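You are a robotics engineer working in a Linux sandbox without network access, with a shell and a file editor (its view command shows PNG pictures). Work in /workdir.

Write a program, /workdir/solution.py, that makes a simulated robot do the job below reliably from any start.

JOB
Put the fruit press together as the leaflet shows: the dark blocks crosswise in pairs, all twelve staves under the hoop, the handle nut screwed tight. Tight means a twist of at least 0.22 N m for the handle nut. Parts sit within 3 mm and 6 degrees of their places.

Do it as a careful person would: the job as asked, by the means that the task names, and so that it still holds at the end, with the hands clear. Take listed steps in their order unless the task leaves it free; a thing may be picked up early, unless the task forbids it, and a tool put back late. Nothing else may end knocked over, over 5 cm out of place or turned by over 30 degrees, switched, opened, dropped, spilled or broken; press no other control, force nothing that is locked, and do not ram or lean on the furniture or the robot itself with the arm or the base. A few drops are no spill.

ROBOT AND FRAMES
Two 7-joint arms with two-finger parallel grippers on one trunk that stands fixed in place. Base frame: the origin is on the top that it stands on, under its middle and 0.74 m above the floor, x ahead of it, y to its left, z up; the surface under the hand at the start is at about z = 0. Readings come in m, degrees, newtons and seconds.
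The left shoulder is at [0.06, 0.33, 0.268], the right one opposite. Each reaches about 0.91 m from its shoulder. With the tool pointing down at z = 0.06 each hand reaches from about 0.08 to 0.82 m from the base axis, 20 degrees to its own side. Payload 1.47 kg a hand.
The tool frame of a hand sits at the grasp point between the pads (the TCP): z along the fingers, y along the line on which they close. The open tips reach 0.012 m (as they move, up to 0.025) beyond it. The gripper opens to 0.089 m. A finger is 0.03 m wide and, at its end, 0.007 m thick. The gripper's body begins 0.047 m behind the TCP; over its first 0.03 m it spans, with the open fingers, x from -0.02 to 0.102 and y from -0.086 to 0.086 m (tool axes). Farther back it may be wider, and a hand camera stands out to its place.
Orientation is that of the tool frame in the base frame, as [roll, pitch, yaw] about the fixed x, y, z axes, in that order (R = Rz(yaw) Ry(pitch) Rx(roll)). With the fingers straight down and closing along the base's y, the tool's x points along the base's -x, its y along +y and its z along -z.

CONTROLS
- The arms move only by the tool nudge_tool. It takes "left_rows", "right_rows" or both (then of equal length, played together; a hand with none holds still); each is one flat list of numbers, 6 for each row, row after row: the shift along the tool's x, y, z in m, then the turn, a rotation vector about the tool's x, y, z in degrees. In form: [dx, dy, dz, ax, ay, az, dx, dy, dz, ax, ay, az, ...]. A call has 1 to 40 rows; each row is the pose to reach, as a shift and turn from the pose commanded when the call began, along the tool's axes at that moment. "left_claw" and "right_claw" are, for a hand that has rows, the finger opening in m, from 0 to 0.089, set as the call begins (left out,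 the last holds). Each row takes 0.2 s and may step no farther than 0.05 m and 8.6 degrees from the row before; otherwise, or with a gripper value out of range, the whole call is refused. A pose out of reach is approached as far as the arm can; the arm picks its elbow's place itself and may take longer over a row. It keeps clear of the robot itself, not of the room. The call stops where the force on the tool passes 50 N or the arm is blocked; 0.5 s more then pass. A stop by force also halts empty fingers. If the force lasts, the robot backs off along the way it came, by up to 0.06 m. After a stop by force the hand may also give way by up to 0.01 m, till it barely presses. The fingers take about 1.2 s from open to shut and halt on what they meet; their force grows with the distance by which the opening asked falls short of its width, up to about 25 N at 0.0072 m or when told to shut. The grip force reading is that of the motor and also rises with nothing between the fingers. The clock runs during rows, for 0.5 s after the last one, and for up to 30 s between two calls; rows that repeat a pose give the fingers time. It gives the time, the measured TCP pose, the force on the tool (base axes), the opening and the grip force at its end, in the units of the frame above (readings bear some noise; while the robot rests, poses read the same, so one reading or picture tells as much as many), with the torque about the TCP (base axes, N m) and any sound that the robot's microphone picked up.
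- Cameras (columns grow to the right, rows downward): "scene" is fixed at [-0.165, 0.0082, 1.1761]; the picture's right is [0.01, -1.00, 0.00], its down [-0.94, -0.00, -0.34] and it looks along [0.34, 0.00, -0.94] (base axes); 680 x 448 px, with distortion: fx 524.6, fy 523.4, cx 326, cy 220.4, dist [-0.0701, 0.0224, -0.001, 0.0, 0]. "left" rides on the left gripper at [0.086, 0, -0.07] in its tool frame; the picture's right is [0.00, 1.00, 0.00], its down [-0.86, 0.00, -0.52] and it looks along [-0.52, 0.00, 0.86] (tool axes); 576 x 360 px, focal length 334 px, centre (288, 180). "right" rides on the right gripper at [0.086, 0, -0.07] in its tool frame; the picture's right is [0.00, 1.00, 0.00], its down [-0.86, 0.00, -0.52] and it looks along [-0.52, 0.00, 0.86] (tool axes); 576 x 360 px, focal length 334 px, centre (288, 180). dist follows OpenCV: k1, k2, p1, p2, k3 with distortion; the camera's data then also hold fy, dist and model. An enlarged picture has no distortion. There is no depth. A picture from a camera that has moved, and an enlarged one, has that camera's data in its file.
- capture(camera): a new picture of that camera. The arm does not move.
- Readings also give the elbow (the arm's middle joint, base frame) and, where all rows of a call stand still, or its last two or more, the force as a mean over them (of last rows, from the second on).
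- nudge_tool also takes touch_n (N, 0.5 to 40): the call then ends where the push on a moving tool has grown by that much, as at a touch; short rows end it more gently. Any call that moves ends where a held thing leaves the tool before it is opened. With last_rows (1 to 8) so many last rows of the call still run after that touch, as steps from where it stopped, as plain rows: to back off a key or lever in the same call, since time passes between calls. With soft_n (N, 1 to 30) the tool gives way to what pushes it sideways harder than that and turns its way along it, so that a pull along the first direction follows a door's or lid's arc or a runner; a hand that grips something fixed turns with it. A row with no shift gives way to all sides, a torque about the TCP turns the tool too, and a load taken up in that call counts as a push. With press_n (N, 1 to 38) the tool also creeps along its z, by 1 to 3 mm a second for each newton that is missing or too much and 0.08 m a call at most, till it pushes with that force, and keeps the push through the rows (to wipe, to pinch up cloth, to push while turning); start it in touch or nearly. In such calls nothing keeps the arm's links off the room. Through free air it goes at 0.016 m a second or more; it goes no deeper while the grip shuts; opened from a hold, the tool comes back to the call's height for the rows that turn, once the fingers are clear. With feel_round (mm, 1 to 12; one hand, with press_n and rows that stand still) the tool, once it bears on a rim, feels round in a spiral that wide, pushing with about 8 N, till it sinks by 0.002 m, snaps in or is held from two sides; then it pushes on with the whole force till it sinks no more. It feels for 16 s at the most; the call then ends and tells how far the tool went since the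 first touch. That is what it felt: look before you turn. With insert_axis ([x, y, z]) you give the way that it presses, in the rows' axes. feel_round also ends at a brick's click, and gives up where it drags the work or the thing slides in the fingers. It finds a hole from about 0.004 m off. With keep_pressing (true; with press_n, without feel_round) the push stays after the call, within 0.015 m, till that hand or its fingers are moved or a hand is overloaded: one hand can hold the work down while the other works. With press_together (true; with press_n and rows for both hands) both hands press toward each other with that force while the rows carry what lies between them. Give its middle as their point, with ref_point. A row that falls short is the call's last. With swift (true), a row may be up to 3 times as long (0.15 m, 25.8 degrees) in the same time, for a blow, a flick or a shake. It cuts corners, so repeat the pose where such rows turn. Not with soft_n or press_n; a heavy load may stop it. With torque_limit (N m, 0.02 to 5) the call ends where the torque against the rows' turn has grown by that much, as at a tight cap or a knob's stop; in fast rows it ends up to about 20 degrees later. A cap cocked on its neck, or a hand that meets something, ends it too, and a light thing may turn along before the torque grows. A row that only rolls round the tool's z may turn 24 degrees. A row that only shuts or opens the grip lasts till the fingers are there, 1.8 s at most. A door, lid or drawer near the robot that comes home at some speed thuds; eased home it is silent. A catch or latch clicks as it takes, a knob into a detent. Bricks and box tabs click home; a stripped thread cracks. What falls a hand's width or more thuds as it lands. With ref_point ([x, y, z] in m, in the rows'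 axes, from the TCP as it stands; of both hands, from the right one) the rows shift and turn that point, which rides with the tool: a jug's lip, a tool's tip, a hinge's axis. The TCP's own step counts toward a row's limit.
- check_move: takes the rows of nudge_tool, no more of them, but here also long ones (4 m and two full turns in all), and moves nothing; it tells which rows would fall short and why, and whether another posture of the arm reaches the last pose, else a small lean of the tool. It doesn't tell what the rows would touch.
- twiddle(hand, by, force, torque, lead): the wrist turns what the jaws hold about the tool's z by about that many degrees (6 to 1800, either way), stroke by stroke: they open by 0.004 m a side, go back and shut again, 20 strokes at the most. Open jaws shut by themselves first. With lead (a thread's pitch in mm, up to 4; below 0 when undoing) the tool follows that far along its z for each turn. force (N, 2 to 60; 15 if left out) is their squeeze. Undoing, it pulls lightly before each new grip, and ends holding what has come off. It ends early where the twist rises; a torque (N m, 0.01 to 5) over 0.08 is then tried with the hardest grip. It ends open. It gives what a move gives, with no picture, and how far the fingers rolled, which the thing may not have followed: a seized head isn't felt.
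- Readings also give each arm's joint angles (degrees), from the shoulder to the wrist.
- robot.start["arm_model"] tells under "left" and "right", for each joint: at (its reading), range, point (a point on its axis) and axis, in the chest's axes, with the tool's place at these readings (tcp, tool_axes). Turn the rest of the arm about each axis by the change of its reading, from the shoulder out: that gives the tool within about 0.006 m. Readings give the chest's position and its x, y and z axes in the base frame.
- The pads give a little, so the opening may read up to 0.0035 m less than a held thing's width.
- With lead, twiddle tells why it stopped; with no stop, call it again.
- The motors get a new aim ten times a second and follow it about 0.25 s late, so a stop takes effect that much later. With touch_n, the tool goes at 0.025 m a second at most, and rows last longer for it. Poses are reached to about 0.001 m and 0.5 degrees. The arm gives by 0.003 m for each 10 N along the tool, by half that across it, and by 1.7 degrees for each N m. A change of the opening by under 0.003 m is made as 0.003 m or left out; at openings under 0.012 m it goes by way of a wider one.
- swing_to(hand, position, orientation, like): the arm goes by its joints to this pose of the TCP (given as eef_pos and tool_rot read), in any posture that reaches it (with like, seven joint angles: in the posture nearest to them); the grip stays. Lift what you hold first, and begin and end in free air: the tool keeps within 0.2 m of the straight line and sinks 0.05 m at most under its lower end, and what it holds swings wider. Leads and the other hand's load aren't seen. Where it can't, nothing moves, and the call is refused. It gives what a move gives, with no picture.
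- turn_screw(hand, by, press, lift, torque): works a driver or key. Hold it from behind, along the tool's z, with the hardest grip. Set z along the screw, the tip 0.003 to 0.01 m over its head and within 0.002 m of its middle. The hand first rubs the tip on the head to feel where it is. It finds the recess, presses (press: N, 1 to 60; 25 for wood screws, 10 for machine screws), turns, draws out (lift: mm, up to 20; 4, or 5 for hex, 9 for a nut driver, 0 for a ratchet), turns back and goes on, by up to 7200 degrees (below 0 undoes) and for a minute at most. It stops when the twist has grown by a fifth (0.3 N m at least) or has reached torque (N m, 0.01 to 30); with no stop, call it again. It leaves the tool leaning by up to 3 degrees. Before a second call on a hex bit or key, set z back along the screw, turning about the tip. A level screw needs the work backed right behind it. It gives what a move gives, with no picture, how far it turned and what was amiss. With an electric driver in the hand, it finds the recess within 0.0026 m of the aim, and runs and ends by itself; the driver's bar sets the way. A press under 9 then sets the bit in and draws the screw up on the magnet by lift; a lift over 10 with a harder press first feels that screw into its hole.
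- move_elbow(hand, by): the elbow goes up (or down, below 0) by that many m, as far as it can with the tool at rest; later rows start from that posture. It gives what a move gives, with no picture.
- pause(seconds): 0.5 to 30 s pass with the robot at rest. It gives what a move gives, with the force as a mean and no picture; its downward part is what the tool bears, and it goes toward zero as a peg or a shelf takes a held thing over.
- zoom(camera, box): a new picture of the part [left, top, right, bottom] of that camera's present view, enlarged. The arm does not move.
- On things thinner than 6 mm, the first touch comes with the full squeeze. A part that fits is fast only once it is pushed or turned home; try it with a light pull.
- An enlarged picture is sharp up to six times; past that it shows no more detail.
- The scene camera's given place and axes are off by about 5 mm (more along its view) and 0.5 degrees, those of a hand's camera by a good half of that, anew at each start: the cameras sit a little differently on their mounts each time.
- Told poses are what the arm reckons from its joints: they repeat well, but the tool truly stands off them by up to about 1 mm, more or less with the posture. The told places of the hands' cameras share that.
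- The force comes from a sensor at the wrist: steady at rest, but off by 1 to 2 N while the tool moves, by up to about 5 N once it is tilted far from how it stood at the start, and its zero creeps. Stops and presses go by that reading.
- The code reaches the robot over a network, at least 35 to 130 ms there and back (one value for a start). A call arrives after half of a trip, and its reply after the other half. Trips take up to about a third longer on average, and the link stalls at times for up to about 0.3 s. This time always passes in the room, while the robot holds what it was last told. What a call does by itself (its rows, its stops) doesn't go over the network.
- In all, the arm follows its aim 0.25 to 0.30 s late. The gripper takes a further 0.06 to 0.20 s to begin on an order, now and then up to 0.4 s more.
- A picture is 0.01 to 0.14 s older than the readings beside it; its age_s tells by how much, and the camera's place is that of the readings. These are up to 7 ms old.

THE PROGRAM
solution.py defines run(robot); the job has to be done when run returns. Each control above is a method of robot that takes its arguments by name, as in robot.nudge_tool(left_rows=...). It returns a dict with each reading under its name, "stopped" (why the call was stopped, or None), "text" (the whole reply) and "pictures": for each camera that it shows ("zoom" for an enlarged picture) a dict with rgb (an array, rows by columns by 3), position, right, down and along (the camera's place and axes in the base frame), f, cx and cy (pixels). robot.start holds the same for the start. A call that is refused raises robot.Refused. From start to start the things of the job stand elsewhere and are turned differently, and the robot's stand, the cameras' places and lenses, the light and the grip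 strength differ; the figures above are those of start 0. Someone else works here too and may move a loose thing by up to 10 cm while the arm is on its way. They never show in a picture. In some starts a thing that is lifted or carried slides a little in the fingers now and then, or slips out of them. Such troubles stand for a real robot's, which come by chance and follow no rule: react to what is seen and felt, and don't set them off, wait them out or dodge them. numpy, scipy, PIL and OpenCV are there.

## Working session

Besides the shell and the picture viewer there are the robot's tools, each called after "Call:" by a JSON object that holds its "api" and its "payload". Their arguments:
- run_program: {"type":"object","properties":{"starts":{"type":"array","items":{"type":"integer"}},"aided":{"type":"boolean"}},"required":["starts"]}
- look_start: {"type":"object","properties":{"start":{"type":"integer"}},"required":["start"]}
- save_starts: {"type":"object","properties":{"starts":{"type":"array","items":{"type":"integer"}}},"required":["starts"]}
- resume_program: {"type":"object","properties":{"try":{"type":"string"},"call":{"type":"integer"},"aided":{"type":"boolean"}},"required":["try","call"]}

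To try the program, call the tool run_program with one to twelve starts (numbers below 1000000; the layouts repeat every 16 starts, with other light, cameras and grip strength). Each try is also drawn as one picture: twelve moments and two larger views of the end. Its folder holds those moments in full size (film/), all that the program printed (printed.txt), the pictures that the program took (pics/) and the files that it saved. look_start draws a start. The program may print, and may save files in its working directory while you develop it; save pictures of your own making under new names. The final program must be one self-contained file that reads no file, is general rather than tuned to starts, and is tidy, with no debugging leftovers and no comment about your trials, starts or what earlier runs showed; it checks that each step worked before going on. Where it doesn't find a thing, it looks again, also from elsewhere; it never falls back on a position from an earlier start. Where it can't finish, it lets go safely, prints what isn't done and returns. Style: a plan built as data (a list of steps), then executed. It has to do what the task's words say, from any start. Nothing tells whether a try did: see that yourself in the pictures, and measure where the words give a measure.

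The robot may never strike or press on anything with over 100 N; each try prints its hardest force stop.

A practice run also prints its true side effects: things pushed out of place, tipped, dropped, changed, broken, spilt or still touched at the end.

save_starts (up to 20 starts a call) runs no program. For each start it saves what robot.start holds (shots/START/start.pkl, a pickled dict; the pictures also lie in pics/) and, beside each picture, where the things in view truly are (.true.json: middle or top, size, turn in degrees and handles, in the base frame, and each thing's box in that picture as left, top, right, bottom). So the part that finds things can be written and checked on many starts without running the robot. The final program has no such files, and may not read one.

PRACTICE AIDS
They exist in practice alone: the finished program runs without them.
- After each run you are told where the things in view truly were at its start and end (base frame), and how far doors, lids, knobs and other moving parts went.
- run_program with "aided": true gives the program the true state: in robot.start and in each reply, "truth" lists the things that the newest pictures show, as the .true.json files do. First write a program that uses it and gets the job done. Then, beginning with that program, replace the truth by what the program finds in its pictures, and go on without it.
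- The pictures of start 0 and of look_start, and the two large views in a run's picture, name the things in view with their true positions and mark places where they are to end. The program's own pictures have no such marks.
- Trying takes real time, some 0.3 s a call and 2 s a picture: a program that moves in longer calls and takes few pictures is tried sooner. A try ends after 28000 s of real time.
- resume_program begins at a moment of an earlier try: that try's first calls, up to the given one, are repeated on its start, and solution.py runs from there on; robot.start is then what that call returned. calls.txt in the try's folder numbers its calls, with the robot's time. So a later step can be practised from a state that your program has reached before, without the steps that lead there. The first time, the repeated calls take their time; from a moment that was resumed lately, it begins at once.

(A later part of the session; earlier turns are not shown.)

```bash
cd /workdir; cat src/70_work.py
```

```text
# ---------------------------------------------------------------- handling the parts

Grip = namedtuple("Grip", "pose width approach release")
Choice = namedtuple("Choice", "cost hand thing grip source goal")
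IN_FINGERS = (0.002, 0.0004, 0.002, 0.5, 2.5, 0.5)
PAN_IN_PLACE = (0.002, 0.002, 0.0005, 0.15, 0.15, 0.5)
OVER_PRESS = 0.152
ATTEMPTS = 6


def grip(tips, width, approach, release, heading=0.0, lean=0.0, corner=0.0):
    """A grip in a part's frame, with the finger tips (or a point aside from their middle) at a place."""
    pose = shift(*tips) @ pointing_down(heading, lean) @ shift(corner, 0, -tip_reach(width))
    return Grip(pose, width, approach, release)


GRIPS = {
    DISC: [grip((0, 0, DISC_THICKNESS + 0.0015), 0.028, 0.05, 0.042, lean=lean, corner=0.016) for lean in (40, 32)],
    BLOCK: [grip((0, 0, 0.008), 0.074, WIDE_OPEN, WIDE_OPEN, lean=lean) for lean in (12, -12)]
    + [grip((x, 0, 0.003), 0.074, WIDE_OPEN, WIDE_OPEN, lean=lean, corner=0.016 * np.sign(lean))
       for lean, x in ((28, 0.007), (-30, -0.007), (45, 0))],
    COLLAR: [grip((0, 0, 0.0112), 0.030, 0.052, 0.044)]
    + [grip((x, 0, 0.0112), 0.030, 0.052, 0.044, lean=lean, corner=0.016) for lean, x in ((30, 0.001), (45, 0))],
    STAVE: [grip((0, 0, STAVE_LENGTH - 0.026), 0.010, 0.03, 0.02, heading=90)],
    HOOP: [grip((0.069, 0, 0.004), 0.020, 0.042, 0.03, heading=heading) for heading in (90, -90)],
    NUT: [grip((0, 0, 0.012), 0.030, 0.046, 0.042, heading=90)]}
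# The nut is set down on its rim, as the fingers reach below it, and tips upright when they leave.
NUT_ON_RIM = shift(0.0135) @ turn(y=14) @ shift(-0.0135)
# Grips that bring a part to a better spot or set it upright, each list with the pose in which they leave it.
SHIFTS = {
    BLOCK: [(np.eye(4), [
        *[grip((0, 0, 0.004), 0.022, 0.044, 0.04, 90, lean, 0.016 * np.sign(lean)) for lean in (0, 25, -30, 45)],
        grip((0.0053, 0, 0.0167), 0.074, WIDE_OPEN, WIDE_OPEN, lean=55),
        grip((-0.0037, 0, 0.0183), 0.074, WIDE_OPEN, WIDE_OPEN, lean=-35)])],
    STAVE: [(np.eye(4), [
        *[grip((0.0035, 0, 0.075), 0.028, 0.048, 0.046, lean=lean, corner=0.016) for lean in (-45, -36)],
        grip((0.0035, 0, 0.075), 0.028, 0.048, 0.046, 180, 56, -0.016),
        grip((0, 0.010, 0.07), 0.010, 0.03, 0.03, 90, -45, 0.016)])],
    NUT: [(NUT_ON_RIM, [
        grip((0.0071, 0, 0.0174), 0.030, 0.046, 0.044, lean=-45, corner=0.016),
        grip((0.0071, 0, 0.0129), 0.030, 0.046, 0.044, lean=-36, corner=0.016),
        grip((0.0065, 0, 0.0210), 0.030, 0.046, 0.044, 180, 54, -0.016)]),
        (LYING[NUT][0], [
            *[grip((0.012, 0, 0.021), 0.030, 0.046, 0.044, heading, lean, corner) for heading, lean, corner in (
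                (0, -90, 0.013), (180, 90, -0.013), (0, -115, 0), (180, 115, 0))],
            *[Grip(shift(z=HUB_HEIGHT / 2) @ turn(y=-90) @ grip((0, 0, -0.011), HUB_HEIGHT, 0, 0, heading, lean, 0.016 * np.sign(lean)).pose,
                   HUB_HEIGHT, 0.062, 0.06) for heading in (90, -90) for lean in (0, 30, -30)]])]}


class Worker:
    """Takes parts up and puts them in their places."""

    def __init__(self, rig, room):
        self.rig, self.room = rig, room
        self.hand = self.thing = None

    def approach(self, hand, start, pose, opening, spare=()):
        """The route by which the tool comes straight from start to a pose and rises again, if there is room for it."""
        rig, balls = self.rig, gripper_balls(opening)
        way = [pose + (start - pose) * part for part in (0, 0.25, 0.6, 1)] + [raised(pose, 0.03)]
        if tilt_of(pose) < 120 or any(rig.hand_gap(stop, opening, spare) < 0 for stop in way):
            return None
        route = rig.route(hand, [start, pose, raised(pose, 0.1)], self.room.parking[rig.other(hand)].posture)
        gap = min(thing.gaps(carry(pose, balls[:, :3]), balls[:, 3]).min() for thing in rig.things if thing not in spare)
        return route and route._replace(cost=route.cost + 30 * max(0, 0.015 - gap))

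    def route_to_take(self, hand, thing, hold, source):
        pose = source @ hold.pose
        return self.approach(hand, pose @ shift(z=-0.09), pose, hold.approach, [thing])

    def route_to_put(self, hand, thing, hold, goal, over):
        pose = goal @ hold.pose
        return self.approach(hand, raised(pose, over - goal[2, 3]), pose, hold.release, [thing])

    def choose(self, things, grips, goals, over):
        """The cheapest choice of hand, part, grip and goal, or None; the part comes down from the height over."""
        def best(options):
            return min(((route.cost, *rest) for route, *rest in options if route), key=lambda option: option[0], default=None)

        choices = []
        for (rank, hold), hand in product(enumerate(grips), HANDS):
            extra = 0.1 * rank + 0.4 * (hand != self.room.at_work)
            if all(choice.cost > extra + 0.5 for choice in choices):
                start = best((self.route_to_take(hand, thing, hold, pose), thing, pose)
                             for thing in things for pose in alike(thing.shape, thing.pose))
                end = start and best((self.route_to_put(hand, start[1], hold, goal, over), goal) for goal in goals)
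                if end:
                    choices.append(Choice(start[0] + end[0] + extra, hand, start[1], hold, start[2], end[1]))
        return min(choices, key=lambda choice: choice.cost, default=None)

    def examine(self, hand, thing):
        """Look at a thing from where the hand is and correct its pose."""
        group = self.room.group_of(thing)
        whole, others = joined(group), [other for other in self.rig.things if other not in group]
        view = self.rig.picture(hand, whole.middle, whole.shape.radius + 0.015)
        match = refit(whole, view, (0.003, 0.003, 0.0003, 0.3, 0.3, 3), FROM_NEAR, others)
        note("examine", thing.shape.name, show(inverse(whole.pose) @ match.pose), np.round(match[1:], 2))
        if not believable(match, 0.2):
            raise Trouble(f"the {thing.shape.name} is not where it was")
        self.room.move_group(group, match.pose)

    def pick(self, choice):
        rig, hand, thing, hold = self.rig, choice.hand, choice.thing, choice.grip
        self.hand, self.thing, thing.pose = hand, thing, choice.source
        self.room.call_on(hand)
        if abs(rig.opening(hand) - hold.approach) > 0.004:
            rig.claw(hand, hold.approach)
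        rig.travel(self.route_to_take(hand, thing, hold, thing.pose))
        self.examine(hand, thing)
        pose = thing.pose @ hold.pose
        rig.slide(hand, pose @ shift(z=-0.045))
        if rig.slide(hand, pose, step=0.005, touch_n=8):
            raise Trouble(f"the fingers met something at the {thing.shape.name}")
        self.examine(hand, thing)
        width = rig.claw(hand, 0)
        note("width", width, rig.force(hand))
        if not -0.005 < width - hold.width < 0.003:
            raise Trouble(f"the fingers missed the {thing.shape.name}")
        in_hand = inverse(rig.pose(hand)) @ thing.pose
        rig.load[hand] = Load(thing, shift(y=(inverse(hold.pose) - in_hand)[1, 3]) @ in_hand, width)
        rig.things.remove(thing)
        self.look_at_load(hand, False)
        stopped = rig.slide(hand, raised(pose, 0.025), step=0.008) or rig.slide(hand, raised(pose, 0.12))
        note("lifted", rig.opening(hand), rig.force(hand), stopped)

    def look_at_load(self, hand, keep=True):
        rig, load = self.rig, self.rig.load[hand]
        view = rig.picture(hand)
        load.thing.pose = view.tool @ load.in_hand
        match = refit(load.thing, view, IN_FINGERS, (0.003, 0.002, 0.001, 0.0006, 0.0004), rig.things, view.tool)
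        note("in hand", show(inverse(load.thing.pose) @ match.pose), np.round(match[1:], 2))
        if keep:
            load.thing.pose = match.pose
            rig.load[hand] = load._replace(in_hand=inverse(view.tool) @ match.pose)
        return view

    def look_at_pan(self, view, others=()):
        pan = self.room.pan
        match = refit(pan, view, PAN_IN_PLACE, (0.003, 0.002, 0.001, 0.001), self.rig.things + list(others))
        note("pan", show(inverse(pan.pose) @ match.pose), np.round(match[1:], 2))
        if believable(match, 0.1):
            self.room.move_pan(levelled(match.pose, 0))
            return match.pose
        return pan.pose

    def let_go(self, hand, opening):
        rig, load = self.rig, self.rig.load[hand]
        load.thing.pose, rig.load[hand] = rig.pose(hand) @ load.in_hand, None
        rig.things.append(load.thing)
        rig.claw(hand, opening)

    def rise(self, hand, height=0.17):
        """Go straight up till the whole gripper is at least that high."""
        rig = self.rig
        lowest = carry(rig.pose(hand), gripper_balls(rig.opening(hand))[:, :3])[:, 2].min()
        if lowest < height:
            rig.slide(hand, raised(rig.pose(hand), height - lowest))

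    def set_down(self, choice, tips):
        """Put the held part on the table; one that tips is let down by drawing the fingers aside."""
        rig, hand, hold = self.rig, choice.hand, choice.grip
        rig.travel(self.route_to_put(hand, choice.thing, hold, choice.goal, 0.09))
        self.look_at_load(hand)
        pose = choice.goal @ inverse(rig.load[hand].in_hand)
        rig.settle(hand, raised(pose, 0.01))
        rig.slide(hand, raised(pose, -0.006), step=0.002, touch_n=3)
        note("set down", show(inverse(choice.goal) @ rig.pose(hand) @ rig.load[hand].in_hand))
        self.let_go(hand, hold.release)
        choice.thing.pose = levelled(choice.goal) if tips else choice.goal
        if tips:
            rig.picture(hand)
            rig.slide(hand, shift(*choice.thing.pose[:3, :3] @ (-0.016, 0, 0.002)) @ rig.pose(hand), step=0.002)
            rig.picture(hand)
        rig.slide(hand, rig.pose(hand) @ shift(z=-0.04), step=0.01)
        self.rise(hand)

    def shift_part(self, things):
        """Bring one of the things to a free spot and, if that can be done, upright."""
        shape = things[0].shape
        for rest, grips in SHIFTS.get(shape, []) + [(np.eye(4), GRIPS[shape])]:
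            for thing in things:
                for spot in self.room.free_spots(thing):
                    choice = self.choose([thing], grips, [spot @ turn(z=angle) @ rest for angle in range(0, 360, 45)], 0.09)
                    if choice:
                        note("== shift", shape.name, choice.hand, round(choice.cost, 2), [hold is choice.grip for hold in grips].index(True))
                        self.pick(choice)
                        return self.set_down(choice, rest is NUT_ON_RIM)
        raise Trouble(f"no hand can get at the {shape.name}")

    def insert(self, choice, seat, mouth):
        """Put the held part on its seat in the press."""
        rig, room, hand, thing, hold = self.rig, self.room, choice.hand, choice.thing, choice.grip
        rig.travel(self.route_to_put(hand, thing, hold, room.pan.pose @ seat, OVER_PRESS))
        for _ in range(3):
            pan = self.look_at_pan(self.look_at_load(hand), [thing])
            pose = pan @ seat @ inverse(rig.load[hand].in_hand)
            rig.settle(hand, raised(pose, max(rig.pose(hand)[2, 3] - pose[2, 3] - 0.005, mouth + 0.008 - seat[2, 3])))
            rig.settle(hand, raised(pose, mouth + 0.008 - seat[2, 3]))
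            self.look_at_pan(self.look_at_load(hand, False), [thing])
            stopped = rig.slide(hand, raised(pose, -0.005), step=0.004, touch_n=5)
            short = rig.pose(hand)[2, 3] - pose[2, 3]
            note("seat", show(inverse(pan @ seat) @ rig.pose(hand) @ rig.load[hand].in_hand), rig.force(hand), bool(stopped))
            if short < 0.004:
                break
            rig.slide(hand, raised(pose, mouth + 0.015 - seat[2, 3]))
        else:
            raise Trouble(f"the {thing.shape.name} does not go down to its seat")
        self.let_go(hand, hold.release)
        thing.pose, room.seated[thing] = room.pan.pose @ seat, seat
        self.rise(hand)
        view = rig.picture(hand)
        self.look_at_pan(view)
        match = refit(thing, view, (0.002, 0.002, 0.0005, 0.5, 0.5, 2), FROM_NEAR, rig.things)
        note("placed", show(inverse(thing.pose) @ match.pose), np.round(match[1:], 2))

    def recover(self):
        rig, hand = self.rig, self.hand
        if rig.load[hand]:
            raise RuntimeError("holding")
        self.rise(hand, min(0.17, 0.01 + carry(rig.pose(hand), gripper_balls(rig.opening(hand))[:, :3])[:, 2].min()))
        self.rise(hand)
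        self.room.seek(hand, self.thing)

    def fit_part(self, shape, seats, mouth):
        room = self.room
        taken = [seat[:3, 3] for thing, seat in room.seated.items() if thing.shape is shape]
        free = [seat for seat in seats if all(np.linalg.norm(seat[:3, 3] - place) > 0.005 for place in taken)]
        for _ in range(ATTEMPTS):
            try:
                goals = [room.pan.pose @ seat @ turn(z=angle) for seat in free for angle in range(0, 360, 30 if shape is NUT else shape.period or 30)]
                choice = self.choose(room.loose(shape), GRIPS[shape], goals, OVER_PRESS)
                if choice is None:
                    self.shift_part(room.loose(shape))
                    continue
                note("==", shape.name, choice.hand, round(choice.cost, 2), [hold is choice.grip for hold in GRIPS[shape]].index(True))
                seat = inverse(room.pan.pose) @ choice.goal
                self.pick(choice)
                return self.insert(choice, seat, mouth)
            except Trouble as trouble:
                note("TROUBLE", trouble)
                self.recover()
        raise Trouble(f"the {shape.name} could not be fitted")
```

```bash
cd /workdir; for f in note.py rec.py state.py p_a.py p_x.py lib.py mk.sh resume.sh t_round.py t_reach.py mont.py mk_rooms.py; do echo "#### $f"; cat dev/$f; done
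```

```text
#### note.py
def note(*a):
    print(f"[{getattr(globals().get('REC'),'n','')}]",*a)
def show(p):
    t=twist_of(p); return '('+' '.join(f'{v*1000:.1f}' for v in t[:3])+' | '+' '.join(f'{v:.1f}' for v in t[3:])+')'
#### rec.py


# ---- development only: record every call
import pickle as _pk, time as _time, traceback as _tb
class _Rec:
    def __init__(s, r):
        s._r = r; s.start = r.start; s.Refused = r.Refused; s.n = 0; s.f = open('calls.pkl', 'wb'); s._dump('start', {}, r.start)
    def _dump(s, name, k, rep):
        if isinstance(rep, dict):
            rep = dict(rep)
            if rep.get('pictures'):
                rep['pictures'] = {c: {a: (cv2.imencode('.png', b)[1].tobytes() if a == 'rgb' else b) for a, b in p.items()} for c, p in rep['pictures'].items()}
        _pk.dump((name, k, rep), s.f); s.f.flush()
    def __getattr__(s, name):
        def call(**k):
            try: rep = getattr(s._r, name)(**k)
            except s._r.Refused as e:
                s._dump(name, k, str(e)); raise
            s.n += 1; s._dump(name, k, rep); return rep
        return call
_run = run
def run(robot):
    global REC
    np.set_printoptions(precision=4, suppress=True, linewidth=200)
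    REC = _Rec(robot); t = _time.time(); c = _time.process_time()
    try: _run(REC)
    except Exception: print(_tb.format_exc()[-1500:])
    print('calls', REC.n, 'real', round(_time.time() - t), 'cpu', round(_time.process_time() - c))
#### state.py
import pickle as _pk
_SH={s.name:s for s in (PAN,DISC,BLOCK,COLLAR,STAVE,HOOP,NUT,RACK,LEAFLET,UNSEEN,CAMERA_POLE)}
def save_state(rig,room,step):
    st={k:v for k,v in rig.robot.start.items() if k in('arm_model','chest position')} if not hasattr(rig,'_st') else rig._st
    d=dict(step=step,st=st,things=[(t.shape.name,t.pose,room.seated.get(t)) for t in rig.things],err=rig.camera_error,tc=rig.table_colour,side=rig.side_wall,far=rig.far_wall,at=room.at_work,park={h:tuple(r) for h,r in room.parking.items()})
    _pk.dump(d,open(f'state_{step:02d}_{REC.n+globals().get("N0",0)}.pkl','wb'))
def load_state(robot,d):
    robot.start=dict(robot.start,**d['st']);robot.start['pictures']={h:dict(rgb=np.zeros((360,576,3)),f=334.,cx=288.,cy=180.) for h in HANDS}
    rig=Rig(robot);room=Room(rig);rig._st=d['st'];rig.things[:]=[]
    for n,p,s in d['things']:
        rig.things.append(Thing(_SH[n],p))
        if s is not None: room.seated[rig.things[-1]]=s
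    room.pan=[t for t in rig.things if t.shape is PAN][0];rig.camera_error=d['err'];rig.table_colour=d['tc'];rig.side_wall=d['side'];rig.far_wall=d['far'];room.at_work=d['at']
    if 'park' in d: room.parking={h:Route(*r) for h,r in d['park'].items()}
    else: room.find_parking()
    return rig,room
#### p_a.py
def run(robot):
    if 'STATE' in globals(): rig,room=load_state(robot,STATE);first=STATE['step']
    else: rig=Rig(robot);room=Room(rig);room.take_stock();first=0
    w=Worker(rig,room)
    z=FLOOR+DISC_THICKNESS
    steps=[(DISC,[shift(z=FLOOR)],SPINDLE_TOP)]
    steps+=[(BLOCK,[turn(z=90*lay)@shift(x,0,z+lay*BLOCK_HEIGHT) for x in(-.029,.029)],z+lay*BLOCK_HEIGHT+.01) for lay in (0,0,1,1)]
    steps+=[(COLLAR,[shift(z=z+2*BLOCK_HEIGHT)],SPINDLE_TOP)]
    steps+=[(STAVE,[turn(z=a)@shift(SLOT_RADIUS,0,FLOOR) for a in range(0,360,30)],.045)]*12
    steps+=[(HOOP,[shift(z=.115)],.132)]
    for k in range(first,len(steps)):
        save_state(rig,room,k);w.fit_part(*steps[k])
    save_state(rig,room,len(steps))
#### p_x.py
def run(robot):
    rig,room=load_state(robot,STATE);w=Worker(rig,room)
    while tilt_of(room.loose(NUT)[0].pose)>5: w.shift_part(room.loose(NUT))
    save_state(rig,room,20)
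    goals=[room.pan.pose@shift(z=.131)@turn(z=a) for a in range(0,360,30)]
    c=w.choose(room.loose(NUT),GRIPS[NUT],goals,.16);h=c.hand;hold=c.grip;nut=c.thing
    def rep(tag,r=None):
        r=r or rig.command('pause',seconds=.5)
        print(REC.n,tag,show(inverse(room.pan.pose)@rig.pose(h)@(rig.load[h].in_hand if rig.load[h] else np.eye(4))),r[h+'_contact_force'],r[h+'_torque'][2],r[h+'_opening'],rig.posture(h)[6],(r['stopped'] or '')[:60])
    w.pick(c);rep('held')
    rs=[(w.route_to_put(h,nut,hold,g,.17),g) for g in goals];r,goal=min([x for x in rs if x[0]],key=lambda x:x[0].cost+.01*abs(x[0].posture[6]+140))
    seat=inverse(room.pan.pose)@goal
    rig.travel(r);rig.slide(h,rig.pose(h)@shift(-.035,.02,0))
    pan=w.look_at_pan(w.look_at_load(h),[nut]);pose=pan@seat@inverse(rig.load[h].in_hand)
    rig.settle(h,raised(pose,.010));w.look_at_pan(w.look_at_load(h,False),[nut]);rep('over')
    rig.slide(h,raised(pose,-.02),step=.002,touch_n=4);rep('touch');rig.picture(h)
    for k in range(6):
        rep('turn',rig.command('nudge_tool',**{h+'_rows':np.ravel([[0,0,0,0,0,a] for a in (0,8,16,24,32,40,45,45)]).tolist()},press_n=4,torque_limit=.3))
    rig.picture(h)
    rig.slide(h,raised(rig.pose(h),.003),step=.001);rep('pull')
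#### lib.py
"""offline helpers: load the sources, replay records"""
import pickle,glob,sys,time,os,json
import numpy as np, cv2
np.set_printoptions(precision=4,suppress=True,linewidth=200)
def source(ns,upto='99'):
    for f in sorted(glob.glob('/workdir/src/*.py')):
        if os.path.basename(f)[:2]<=upto: exec(compile(open(f).read(),f,'exec'),ns)
def record(run):
    out=[];f=open(run+'/calls.pkl','rb')
    while True:
        try: out.append(pickle.load(f))
        except EOFError: return out
def decode(rep):
    if isinstance(rep,dict) and rep.get('pictures'):
        rep=dict(rep);rep['pictures']={c:{a:(cv2.imdecode(np.frombuffer(b,np.uint8),1) if a=='rgb' else b) for a,b in p.items()} for c,p in rep['pictures'].items()}
    return rep
class Stub:
    class Refused(Exception): pass
    def __init__(s,start): s.start=start
def views_of(ns,run,start=True):
    rec=record(run);rig=ns['Rig'](Stub(decode(rec[0][2])));vs=[]
    if start: vs=[ns['View'](rig,h,rig.robot.start['pictures'][h]) for h in('left','right')]
    for v in vs: v.n=0
    for n,(name,k,rep) in enumerate(rec[1:],1):
        if not isinstance(rep,dict): continue
        if 'left_eef_pos' in rep: rig.state=rep
        if name in('capture','zoom'):
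            vs.append(ns['View'](rig,k['camera'],decode(rep)['pictures']['zoom' if name=='zoom' else k['camera']]));vs[-1].n=n
    return rig,vs
def truth(layout): return json.load(open(f'/workdir/shots/{layout%16}/pics/000_scene.true.json'))['things']
def draw(view,things,others=(),sc=1,label=''):
    im=cv2.resize(np.clip(view.rgb[:,:,::-1],0,255).astype(np.uint8),None,fx=sc,fy=sc,interpolation=cv2.INTER_CUBIC)
    for t in things:
        o=view.outline(t,others)
        for u in (view.project(o.points)+.5)*sc:
            if 0<=u[0]<im.shape[1]-1 and 0<=u[1]<im.shape[0]-1: im[int(u[1]),int(u[0])]=(0,255,0); im[int(u[1]),int(u[0])+1]=(0,255,0)
    cv2.putText(im,label,(4,14),0,.5,(0,255,255),1)
    return im
def sheet(ims,cols,out='/workdir/tmp/a.png'):
    ims=list(ims)
    while len(ims)%cols: ims.append(ims[0]*0)
    cv2.imwrite(out,np.vstack([np.hstack(ims[i:i+cols]) for i in range(0,len(ims),cols)]))
class End(BaseException): pass
class Replay:
    """gives the recorded replies in their order"""
    class Refused(Exception): pass
    def __init__(s,run,upto=10**9):
        s.rec=record(run);s.start=decode(s.rec[0][2]);s.i=0;s.n=0;s.upto=upto
    def __getattr__(s,name):
        def call(**k):
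            s.i+=1
            if s.i>=len(s.rec) or s.n>=s.upto or s.rec[s.i][0]!=name:
                print('replay ends at',s.n,'asked',name,'had',s.rec[s.i][0] if s.i<len(s.rec) else None); raise End
            if isinstance(s.rec[s.i][2],str): raise s.Refused(s.rec[s.i][2])
            s.n+=1; return decode(s.rec[s.i][2])
        return call
def calls(run,a=0,b=10**9):
    n=0
    for name,k,rep in record(run)[1:]:
        n+=isinstance(rep,dict)
        if not a<=n<=b: continue
        if isinstance(rep,str): print(n,name,'REFUSED',rep);continue
        h=k.get('hand') or k.get('camera') or ('left' if 'left_rows' in k else 'right')
        o={a:b for a,b in k.items() if not a.endswith('rows') and a not in('position','orientation','like','hand','camera')}
        if h+'_eef_pos' in rep and name not in('capture','zoom'): print(n,name[:5],h[0],o or '',rep[h+'_eef_pos'],rep[h+'_tool_rot'],'F',rep[h+'_contact_force'],'w',rep[h+'_opening'],rep['clock'],rep['stopped'] or '')
        else: print(n,name,h[0])
class Fake:
    """kinematic stand-in"""
    class Refused(Exception): pass
    def __init__(s,ns,L):
        s.ns=ns;s.start=pickle.load(open(f'/workdir/shots/{L}/start.pkl','rb'));s.st=dict(s.start);s.n=0
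    def swing_to(s,hand,position,orientation,like):
        s.st=dict(s.st);s.st[hand+'_eef_pos']=position;s.st[hand+'_tool_rot']=orientation;s.st[hand+'_joint angles']=like;s.n+=1;return s.st
    def nudge_tool(s,**k):
        from scipy.spatial.transform import Rotation as R
        s.st=dict(s.st);s.n+=1
        for h in('left','right'):
            if h+'_rows' in k:
                p0=s.rig.pose(h);q=s.rig.posture(h)[None]
                for row in np.reshape(k[h+'_rows'],(-1,6)):
                    p=p0@s.ns['pose_of'](row);q,ok=s.rig.arms[h].solve(p,q)
                s.st[h+'_eef_pos']=p[:3,3].tolist();s.st[h+'_tool_rot']=R.from_matrix(p[:3,:3]).as_euler('xyz',degrees=True).tolist();s.st[h+'_joint angles']=q[0].tolist()
                if h+'_claw' in k: s.st[h+'_opening']=k[h+'_claw']
        return s.st
def fake_room(ns,L):
    f=Fake(ns,L);rig=ns['Rig'](f);f.rig=rig;room=ns['Room'](rig);d=pickle.load(open(f'/workdir/tmp/room{L}.pkl','rb'))
    sh={ns[k].name:ns[k] for k in'PAN DISC BLOCK COLLAR STAVE HOOP NUT RACK LEAFLET UNSEEN CAMERA_POLE'.split()}
    rig.things[:]=[ns['Thing'](sh[n],p) for n,p in d['things']];rig.side_wall=d['side'];rig.far_wall=d['far']
    room.pan=[t for t in rig.things if t.shape is ns['PAN']][0];room.find_parking()
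    return rig,room
#### mk.sh
#!/bin/bash
# usage: mk.sh files... (relative to /workdir)
cd /workdir; cat "$@" > solution.py; python3 -m py_compile solution.py
#### resume.sh
#!/bin/bash
# usage: resume.sh state.pkl files...
cd /workdir; st=$1; shift
python3 - "$st" > tmp/st.py <<'P'
import sys,base64
print("import pickle as _pk,base64 as _b\nSTATE=_pk.loads(_b.b64decode(%r))\nN0=%s"%(base64.b64encode(open(sys.argv[1],'rb').read()),sys.argv[1][:-4].split('_')[-1]))
P
cat "$@" tmp/st.py > solution.py; python3 -m py_compile solution.py
#### t_round.py
import sys;sys.path.insert(0,'/workdir/dev')
from lib import *
source(globals());exec(open('dev/note.py').read())
cases={'runs/011_start33':{'left':[0.0005,-0.0013,-0.0072,0.2026,-0.1922,-0.3977]},'runs/011_start39':{'right':[-0.0028,-0.0014,0.0043,-0.227,0.3169,-0.1882],'left':[-0.0017,-0.0019,-0.0005,-0.2386,0.1842,0.1948]}}
for run,ns in (('runs/011_start33',[(87,1),(94,1),(109,0),(114,0)]),('runs/011_start39',[(68,0),(74,0),(90,0),(95,0)])):
    rig,vs=views_of(globals(),run)
    for h,e in cases[run].items(): rig.camera_error[h]=pose_of(np.array(e))
    rig.table_colour={h:np.array([170,175,165.]) for h in HANDS}
    for n,_ in ns:
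        v=[v for v in vs if v.n==n][0]
        for r in (0,.001,.0015,.002,.0025):
            sh=Shape('block',180,[box(about(0.022), about(0.074), (0, BLOCK_HEIGHT), "dark",rounding=r)])
            ms=[]
            for g in GRIPS[BLOCK]:
                t=Thing(sh,v.tool@inverse(g.pose));ms.append((refit(t,v,IN_FINGERS,(0.003, 0.002, 0.001, 0.0006, 0.0004),axes=v.tool),t))
            m,t=min(ms,key=lambda p:apart(p[0].pose,p[1].pose)[1]-30*p[0].edges)
            print(run[-2:],n,r,show(inverse(t.pose)@m.pose),np.round(m[1:],2))
#### t_reach.py
import sys;sys.path.insert(0,'/workdir/dev')
from lib import *
source(globals());note=lambda *a:None
for L in range(int(sys.argv[1]),16,2):
    rig,room=fake_room(globals(),L);w=Worker(rig,room);res={}
    for hand in HANDS:
        try: room.call_on(hand)
        except Trouble as e: print('park',e)
        for t in rig.things:
            if t.shape in GRIPS and t.shape is not STAVE:
                c=[]
                for k,hold in enumerate(GRIPS[t.shape]+SHIFTING_GRIPS.get(t.shape,[])):
                    for p in alike(t.shape,t.pose):
                        r=w.descent(hand,p@hold.pose,hold.approach,.09,[t]); c+=[(k>=len(GRIPS[t.shape]),round(r.cost+.1*k,1),k)] if r else []
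                res.setdefault(t,[]).append('%s%.1f(%d)'%('S'*min(c)[0],*min(c)[1:]) if c else None)
    print(L,' '.join(f'{t.shape.name[:2]}:{a}/{b}' for t,(a,b) in res.items()).replace('None','-'),flush=True)
#### mont.py
import sys,cv2,numpy as np
out=sys.argv[1];cols=int(sys.argv[2]);ims=[]
for f in sys.argv[3:]:
    im=cv2.imread(f)
    if im is None: print('missing',f);continue
    im=cv2.resize(im,(576,int(576*im.shape[0]/im.shape[1]))) if im.shape[1]!=576 else im
    cv2.putText(im,f.split('/')[-1][:-4],(4,16),0,.55,(0,255,255),1);ims.append(im)
H=max(i.shape[0] for i in ims);ims=[np.pad(i,((0,H-i.shape[0]),(0,0),(0,0))) for i in ims]
while len(ims)%cols: ims.append(np.zeros_like(ims[0]))
cv2.imwrite(out,np.vstack([np.hstack(ims[i:i+cols]) for i in range(0,len(ims),cols)]))
#### mk_rooms.py
import sys;sys.path.insert(0,'/workdir/dev')
from lib import *
source(globals());note=lambda *a:None
out={}
for run in sorted(glob.glob('runs/00[89]_start*'))[int(sys.argv[1])::2]:
    L=int(run.split('start')[1])%16
    rig,vs=views_of(globals(),run);room=Room(rig)
    rig2=Rig(rig.robot);rig.side_wall=rig2.side_wall
    for h in HANDS: rig.table_colour[h]=np.median(np.vstack([v.table_pixels() for v in vs if v.hand==h and v.n]),0)
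    rig.things.append(Thing(UNSEEN,np.eye(4)))
    p=[t for t in truth(L) if t['name']=='press pan']
    pans=room.sightings(PAN,vs[2:],spread=UNCALIBRATED)
    yaw=p[0]['yaw']+90 if p else 0
    room.pan=Thing(PAN,shift(*pans[0].pose[:2,3])@turn(z=yaw));rig.things.append(room.pan)
    room.find_walls(vs);room.find_leaflet(vs);room.find_walls(vs);ok=room.count_stock(vs)
    print(L,ok,yaw,round(rig.side_wall,2),[(t.shape.name,t.pose[:2,3].round(2).tolist()) for t in rig.things if t.shape is not STAVE][1:],flush=True)
    pickle.dump(dict(things=[(t.shape.name,t.pose) for t in rig.things],side=rig.side_wall,far=rig.far_wall),open(f'tmp/room{L}.pkl','wb'))
```

View /workdir/start0/pics/000_scene.png

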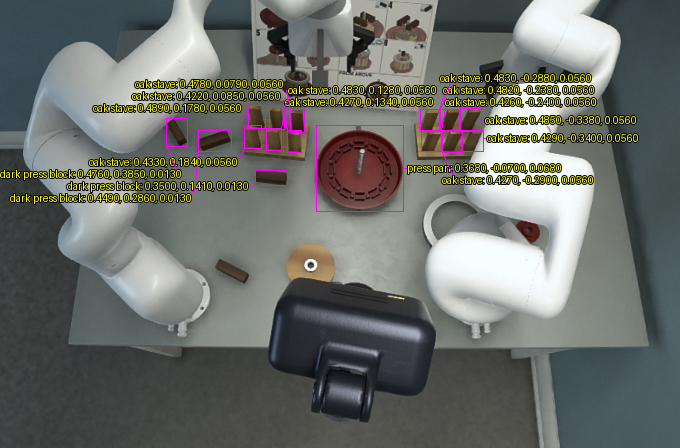

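```bash
cd /workdir; python3 dev/t_round.py 2>&1 | head -50; cat runs/017_start39/printed.txt | cut -c1-220
```

```text
33 87 0 (2.5 -0.2 -2.5 | -0.1 -0.2 0.1) [0.99 1.   0.82]
33 87 0.001 (1.6 -0.2 -1.7 | -0.1 -0.6 0.1) [0.98 1.   0.86]
33 87 0.0015 (0.5 -0.4 -1.0 | -0.1 -0.5 0.1) [0.98 1.   0.87]
33 87 0.002 (-0.5 -0.5 -0.4 | -0.1 -0.6 0.1) [0.95 1.   0.86]
33 87 0.0025 (-1.6 -0.7 0.3 | -0.1 -0.6 0.0) [0.93 1.   0.86]
33 94 0 (3.0 -0.0 -2.3 | -0.1 -1.1 0.1) [0.94 1.   0.74]
33 94 0.001 (0.9 -0.6 -1.1 | -0.2 -1.0 0.1) [0.96 1.   0.86]
33 94 0.0015 (-0.2 -0.7 -0.4 | -0.2 -1.0 0.0) [0.95 1.   0.86]
33 94 0.002 (-1.3 -0.9 0.2 | -0.2 -0.9 0.0) [0.97 1.   0.87]
33 94 0.0025 (-2.4 -1.0 0.9 | -0.2 -0.8 -0.0) [0.95 1.   0.87]
33 109 0 (0.9 0.4 -6.0 | 0.0 4.3 0.0) [0.91 1.   0.88]
33 109 0.001 (-0.4 0.1 -3.8 | 0.0 3.9 0.1) [0.92 1.   0.88]
33 109 0.0015 (-0.9 0.1 -2.9 | -0.0 3.7 0.0) [0.91 1.   0.89]
33 109 0.002 (-1.6 -0.1 -1.7 | -0.0 3.5 0.0) [0.97 1.   0.97]
33 109 0.0025 (-2.7 -0.2 -0.1 | -0.1 3.6 0.0) [0.98 1.   0.91]
33 114 0 (0.8 0.1 -5.8 | -0.0 4.6 0.0) [0.83 0.91 0.79]
33 114 0.001 (-0.3 0.1 -3.9 | 0.0 4.2 0.1) [0.85 0.91 0.87]
33 114 0.0015 (-0.6 0.1 -3.0 | 0.0 3.9 0.1) [0.84 0.92 0.89]
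33 114 0.002 (-1.3 0.2 -1.8 | 0.1 3.7 0.2) [0.84 0.92 0.89]
33 114 0.0025 (-2.0 -0.0 -0.7 | 0.0 3.5 0.1) [0.89 0.92 1.  ]
39 68 0 (1.5 0.1 -3.8 | 0.0 4.8 0.0) [0.95 0.99 0.8 ]
39 68 0.001 (0.0 -0.3 -1.6 | -0.0 4.5 -0.0) [0.94 0.98 0.87]
39 68 0.0015 (-1.3 -0.0 0.3 | 0.0 4.5 0.1) [1.   0.98 0.98]
39 68 0.002 (-1.6 -0.0 0.9 | 0.0 4.2 0.1) [1.   0.98 1.  ]
39 68 0.0025 (-2.0 -0.0 1.6 | 0.1 4.1 0.1) [1.   0.98 1.  ]
39 74 0 (1.7 0.1 -1.8 | 0.0 -0.8 0.1) [0.79 0.72 0.79]
39 74 0.001 (0.4 0.2 0.2 | 0.1 -1.0 0.1) [0.84 0.71 0.91]
39 74 0.0015 (-0.1 0.3 1.0 | 0.1 -1.0 0.1) [0.83 0.74 0.91]
39 74 0.002 (-0.9 0.5 2.1 | 0.1 -1.2 0.1) [0.8  0.76 0.87]
39 74 0.0025 (-1.2 0.6 2.8 | 0.1 -1.5 0.0) [0.79 0.76 0.88]
39 90 0 (0.2 0.3 -4.8 | -0.1 2.8 0.2) [0.86 0.93 0.89]
39 90 0.001 (-1.3 -0.1 -2.4 | -0.2 2.6 0.2) [0.97 0.92 0.89]
39 90 0.0015 (-2.1 -0.2 -1.3 | -0.2 2.5 0.2) [1.   0.93 0.88]
39 90 0.002 (-2.8 -0.4 -0.2 | -0.2 2.5 0.1) [0.99 0.93 0.88]
39 90 0.0025 (-3.5 -0.6 0.8 | -0.2 2.4 0.1) [0.99 0.94 0.88]
39 95 0 (0.8 0.1 -4.1 | 0.0 2.1 0.2) [0.81 0.63 0.82]
39 95 0.001 (-0.7 -0.1 -1.9 | 0.0 1.9 0.2) [0.85 0.65 0.88]
39 95 0.0015 (-1.4 -0.3 -0.9 | -0.0 1.9 0.2) [0.88 0.67 0.88]
39 95 0.002 (-2.0 -0.4 -0.0 | -0.1 1.9 0.2) [0.89 0.66 0.88]
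39 95 0.0025 (-2.6 -0.5 0.8 | -0.2 1.8 0.1) [0.89 0.66 0.88]
[0] == shift nut right 0.48 0
[5] examine nut (0.1 -0.2 -1.0 | -0.2 0.0 0.1) [0.82 0.96 1.  ]
[8] examine nut (0.0 -0.8 1.1 | -1.6 0.1 -0.0) [0.68 0.83 0.43]
[9] width 0.0307 [-0.7  0.4  0. ]
[10] in hand (-1.3 0.2 0.8 | 0.6 3.7 0.1) [0.78 0.87 0.42]
[12] lifted 0.0307 [ 0.1 -0.5 -3.1] None
[14] in hand (-1.1 -0.1 0.2 | 1.2 3.2 -0.1) [0.88 0.91 0.45]
[17] set down (0.2 -0.0 0.4 | 0.0 -0.0 -0.1)
[20] == shift nut right 0.44 0
[22] examine nut (0.2 2.4 -1.3 | 2.0 0.0 -0.0) [0.84 0.96 1.  ]
[25] examine nut (-0.1 -0.0 1.4 | -0.2 0.1 -0.0) [0.89 0.8  0.34]
[26] width 0.0307 [ 0.2 -1.2 -0.8]
[27] in hand (-0.7 -0.1 0.0 | -0.3 0.0 -0.0) [0.88 0.82 0.22]
[29] lifted 0.0307 [ 0.3 -1.1 -3.4] None
[31] in hand (0.8 -0.0 0.6 | 0.1 1.6 -0.1) [0.61 1.   0.25]
[34] set down (-0.7 -0.2 0.3 | 0.1 -0.2 0.0)
[42] examine nut (2.0 -1.0 0.0 | -0.1 -0.0 0.1) [0.72 0.89 1.  ]
[45] examine nut (0.1 -0.7 0.1 | -0.2 -0.0 -0.4) [0.8  0.82 0.75]
[46] width 0.0312 [-0.6 -0.5 -0.4]
[47] in hand (-0.3 0.6 -2.1 | -0.4 -0.4 -0.4) [0.89 0.82 0.69]
[49] lifted 0.0312 [ 0.  -0.6 -2.9] None
50 held (417.6 134.9 120.1 | 0.2 -0.1 -89.5) [-0.1, -0.6, -2.7] -0.01 0.0312 -81.2 
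[53] in hand (0.5 0.0 -1.8 | -0.6 -0.1 0.0) [0.93 0.82 0.68]
[53] pan (0.1 -1.3 0.0 | 0.0 -0.0 -0.2) [0.72 0.73 0.07]
[57] in hand (0.1 0.5 -0.1 | 0.1 0.1 -0.1) [0.82 0.83 0.68]
[57] pan (-0.5 -0.7 -0.6 | 0.0 0.0 -0.1) [0.88 0.81 0.07]
58 over (0.0 0.5 140.9 | 0.2 0.1 30.0) [0.2, -0.4, -2.9] 0.0 0.0312 -142.1 
60 touch (-0.5 -0.8 127.5 | 0.1 0.1 30.1) [-2.6, 0.2, -2.8] -0.03 0.0312 -141.7 
62 turn (-0.2 -1.1 127.2 | 0.1 0.1 -14.6) [-2.6, -3.6, 1.2] 0.03 0.0312 -97.8 
63 turn (-0.1 -1.6 126.8 | 0.1 0.4 -59.6) [-4.4, -4.9, 2.4] 0.03 0.0312 -53.7 
64 turn (-0.6 -2.0 126.6 | 0.2 0.5 -104.5) [-4.4, -5.0, 2.4] 0.03 0.0312 -9.7 
65 turn (-1.1 -1.9 126.4 | 0.5 0.6 -149.5) [-5.8, -3.8, 0.8] 0.02 0.0312 34.4 
66 turn (-1.2 -1.0 126.1 | -0.3 -1.5 165.5) [-4.7, -2.7, 1.6] 0.03 0.0312 79.0 
67 turn (-0.9 -0.7 125.9 | -0.0 -0.9 120.4) [-4.8, -1.5, 1.0] 0.02 0.0312 122.9 
70 pull (-0.9 -0.7 125.9 | -0.0 -0.9 120.4) [-4.1, 0.4, -2.2] 0.01 0.0312 122.9 
calls 70 real 162 cpu 7
```

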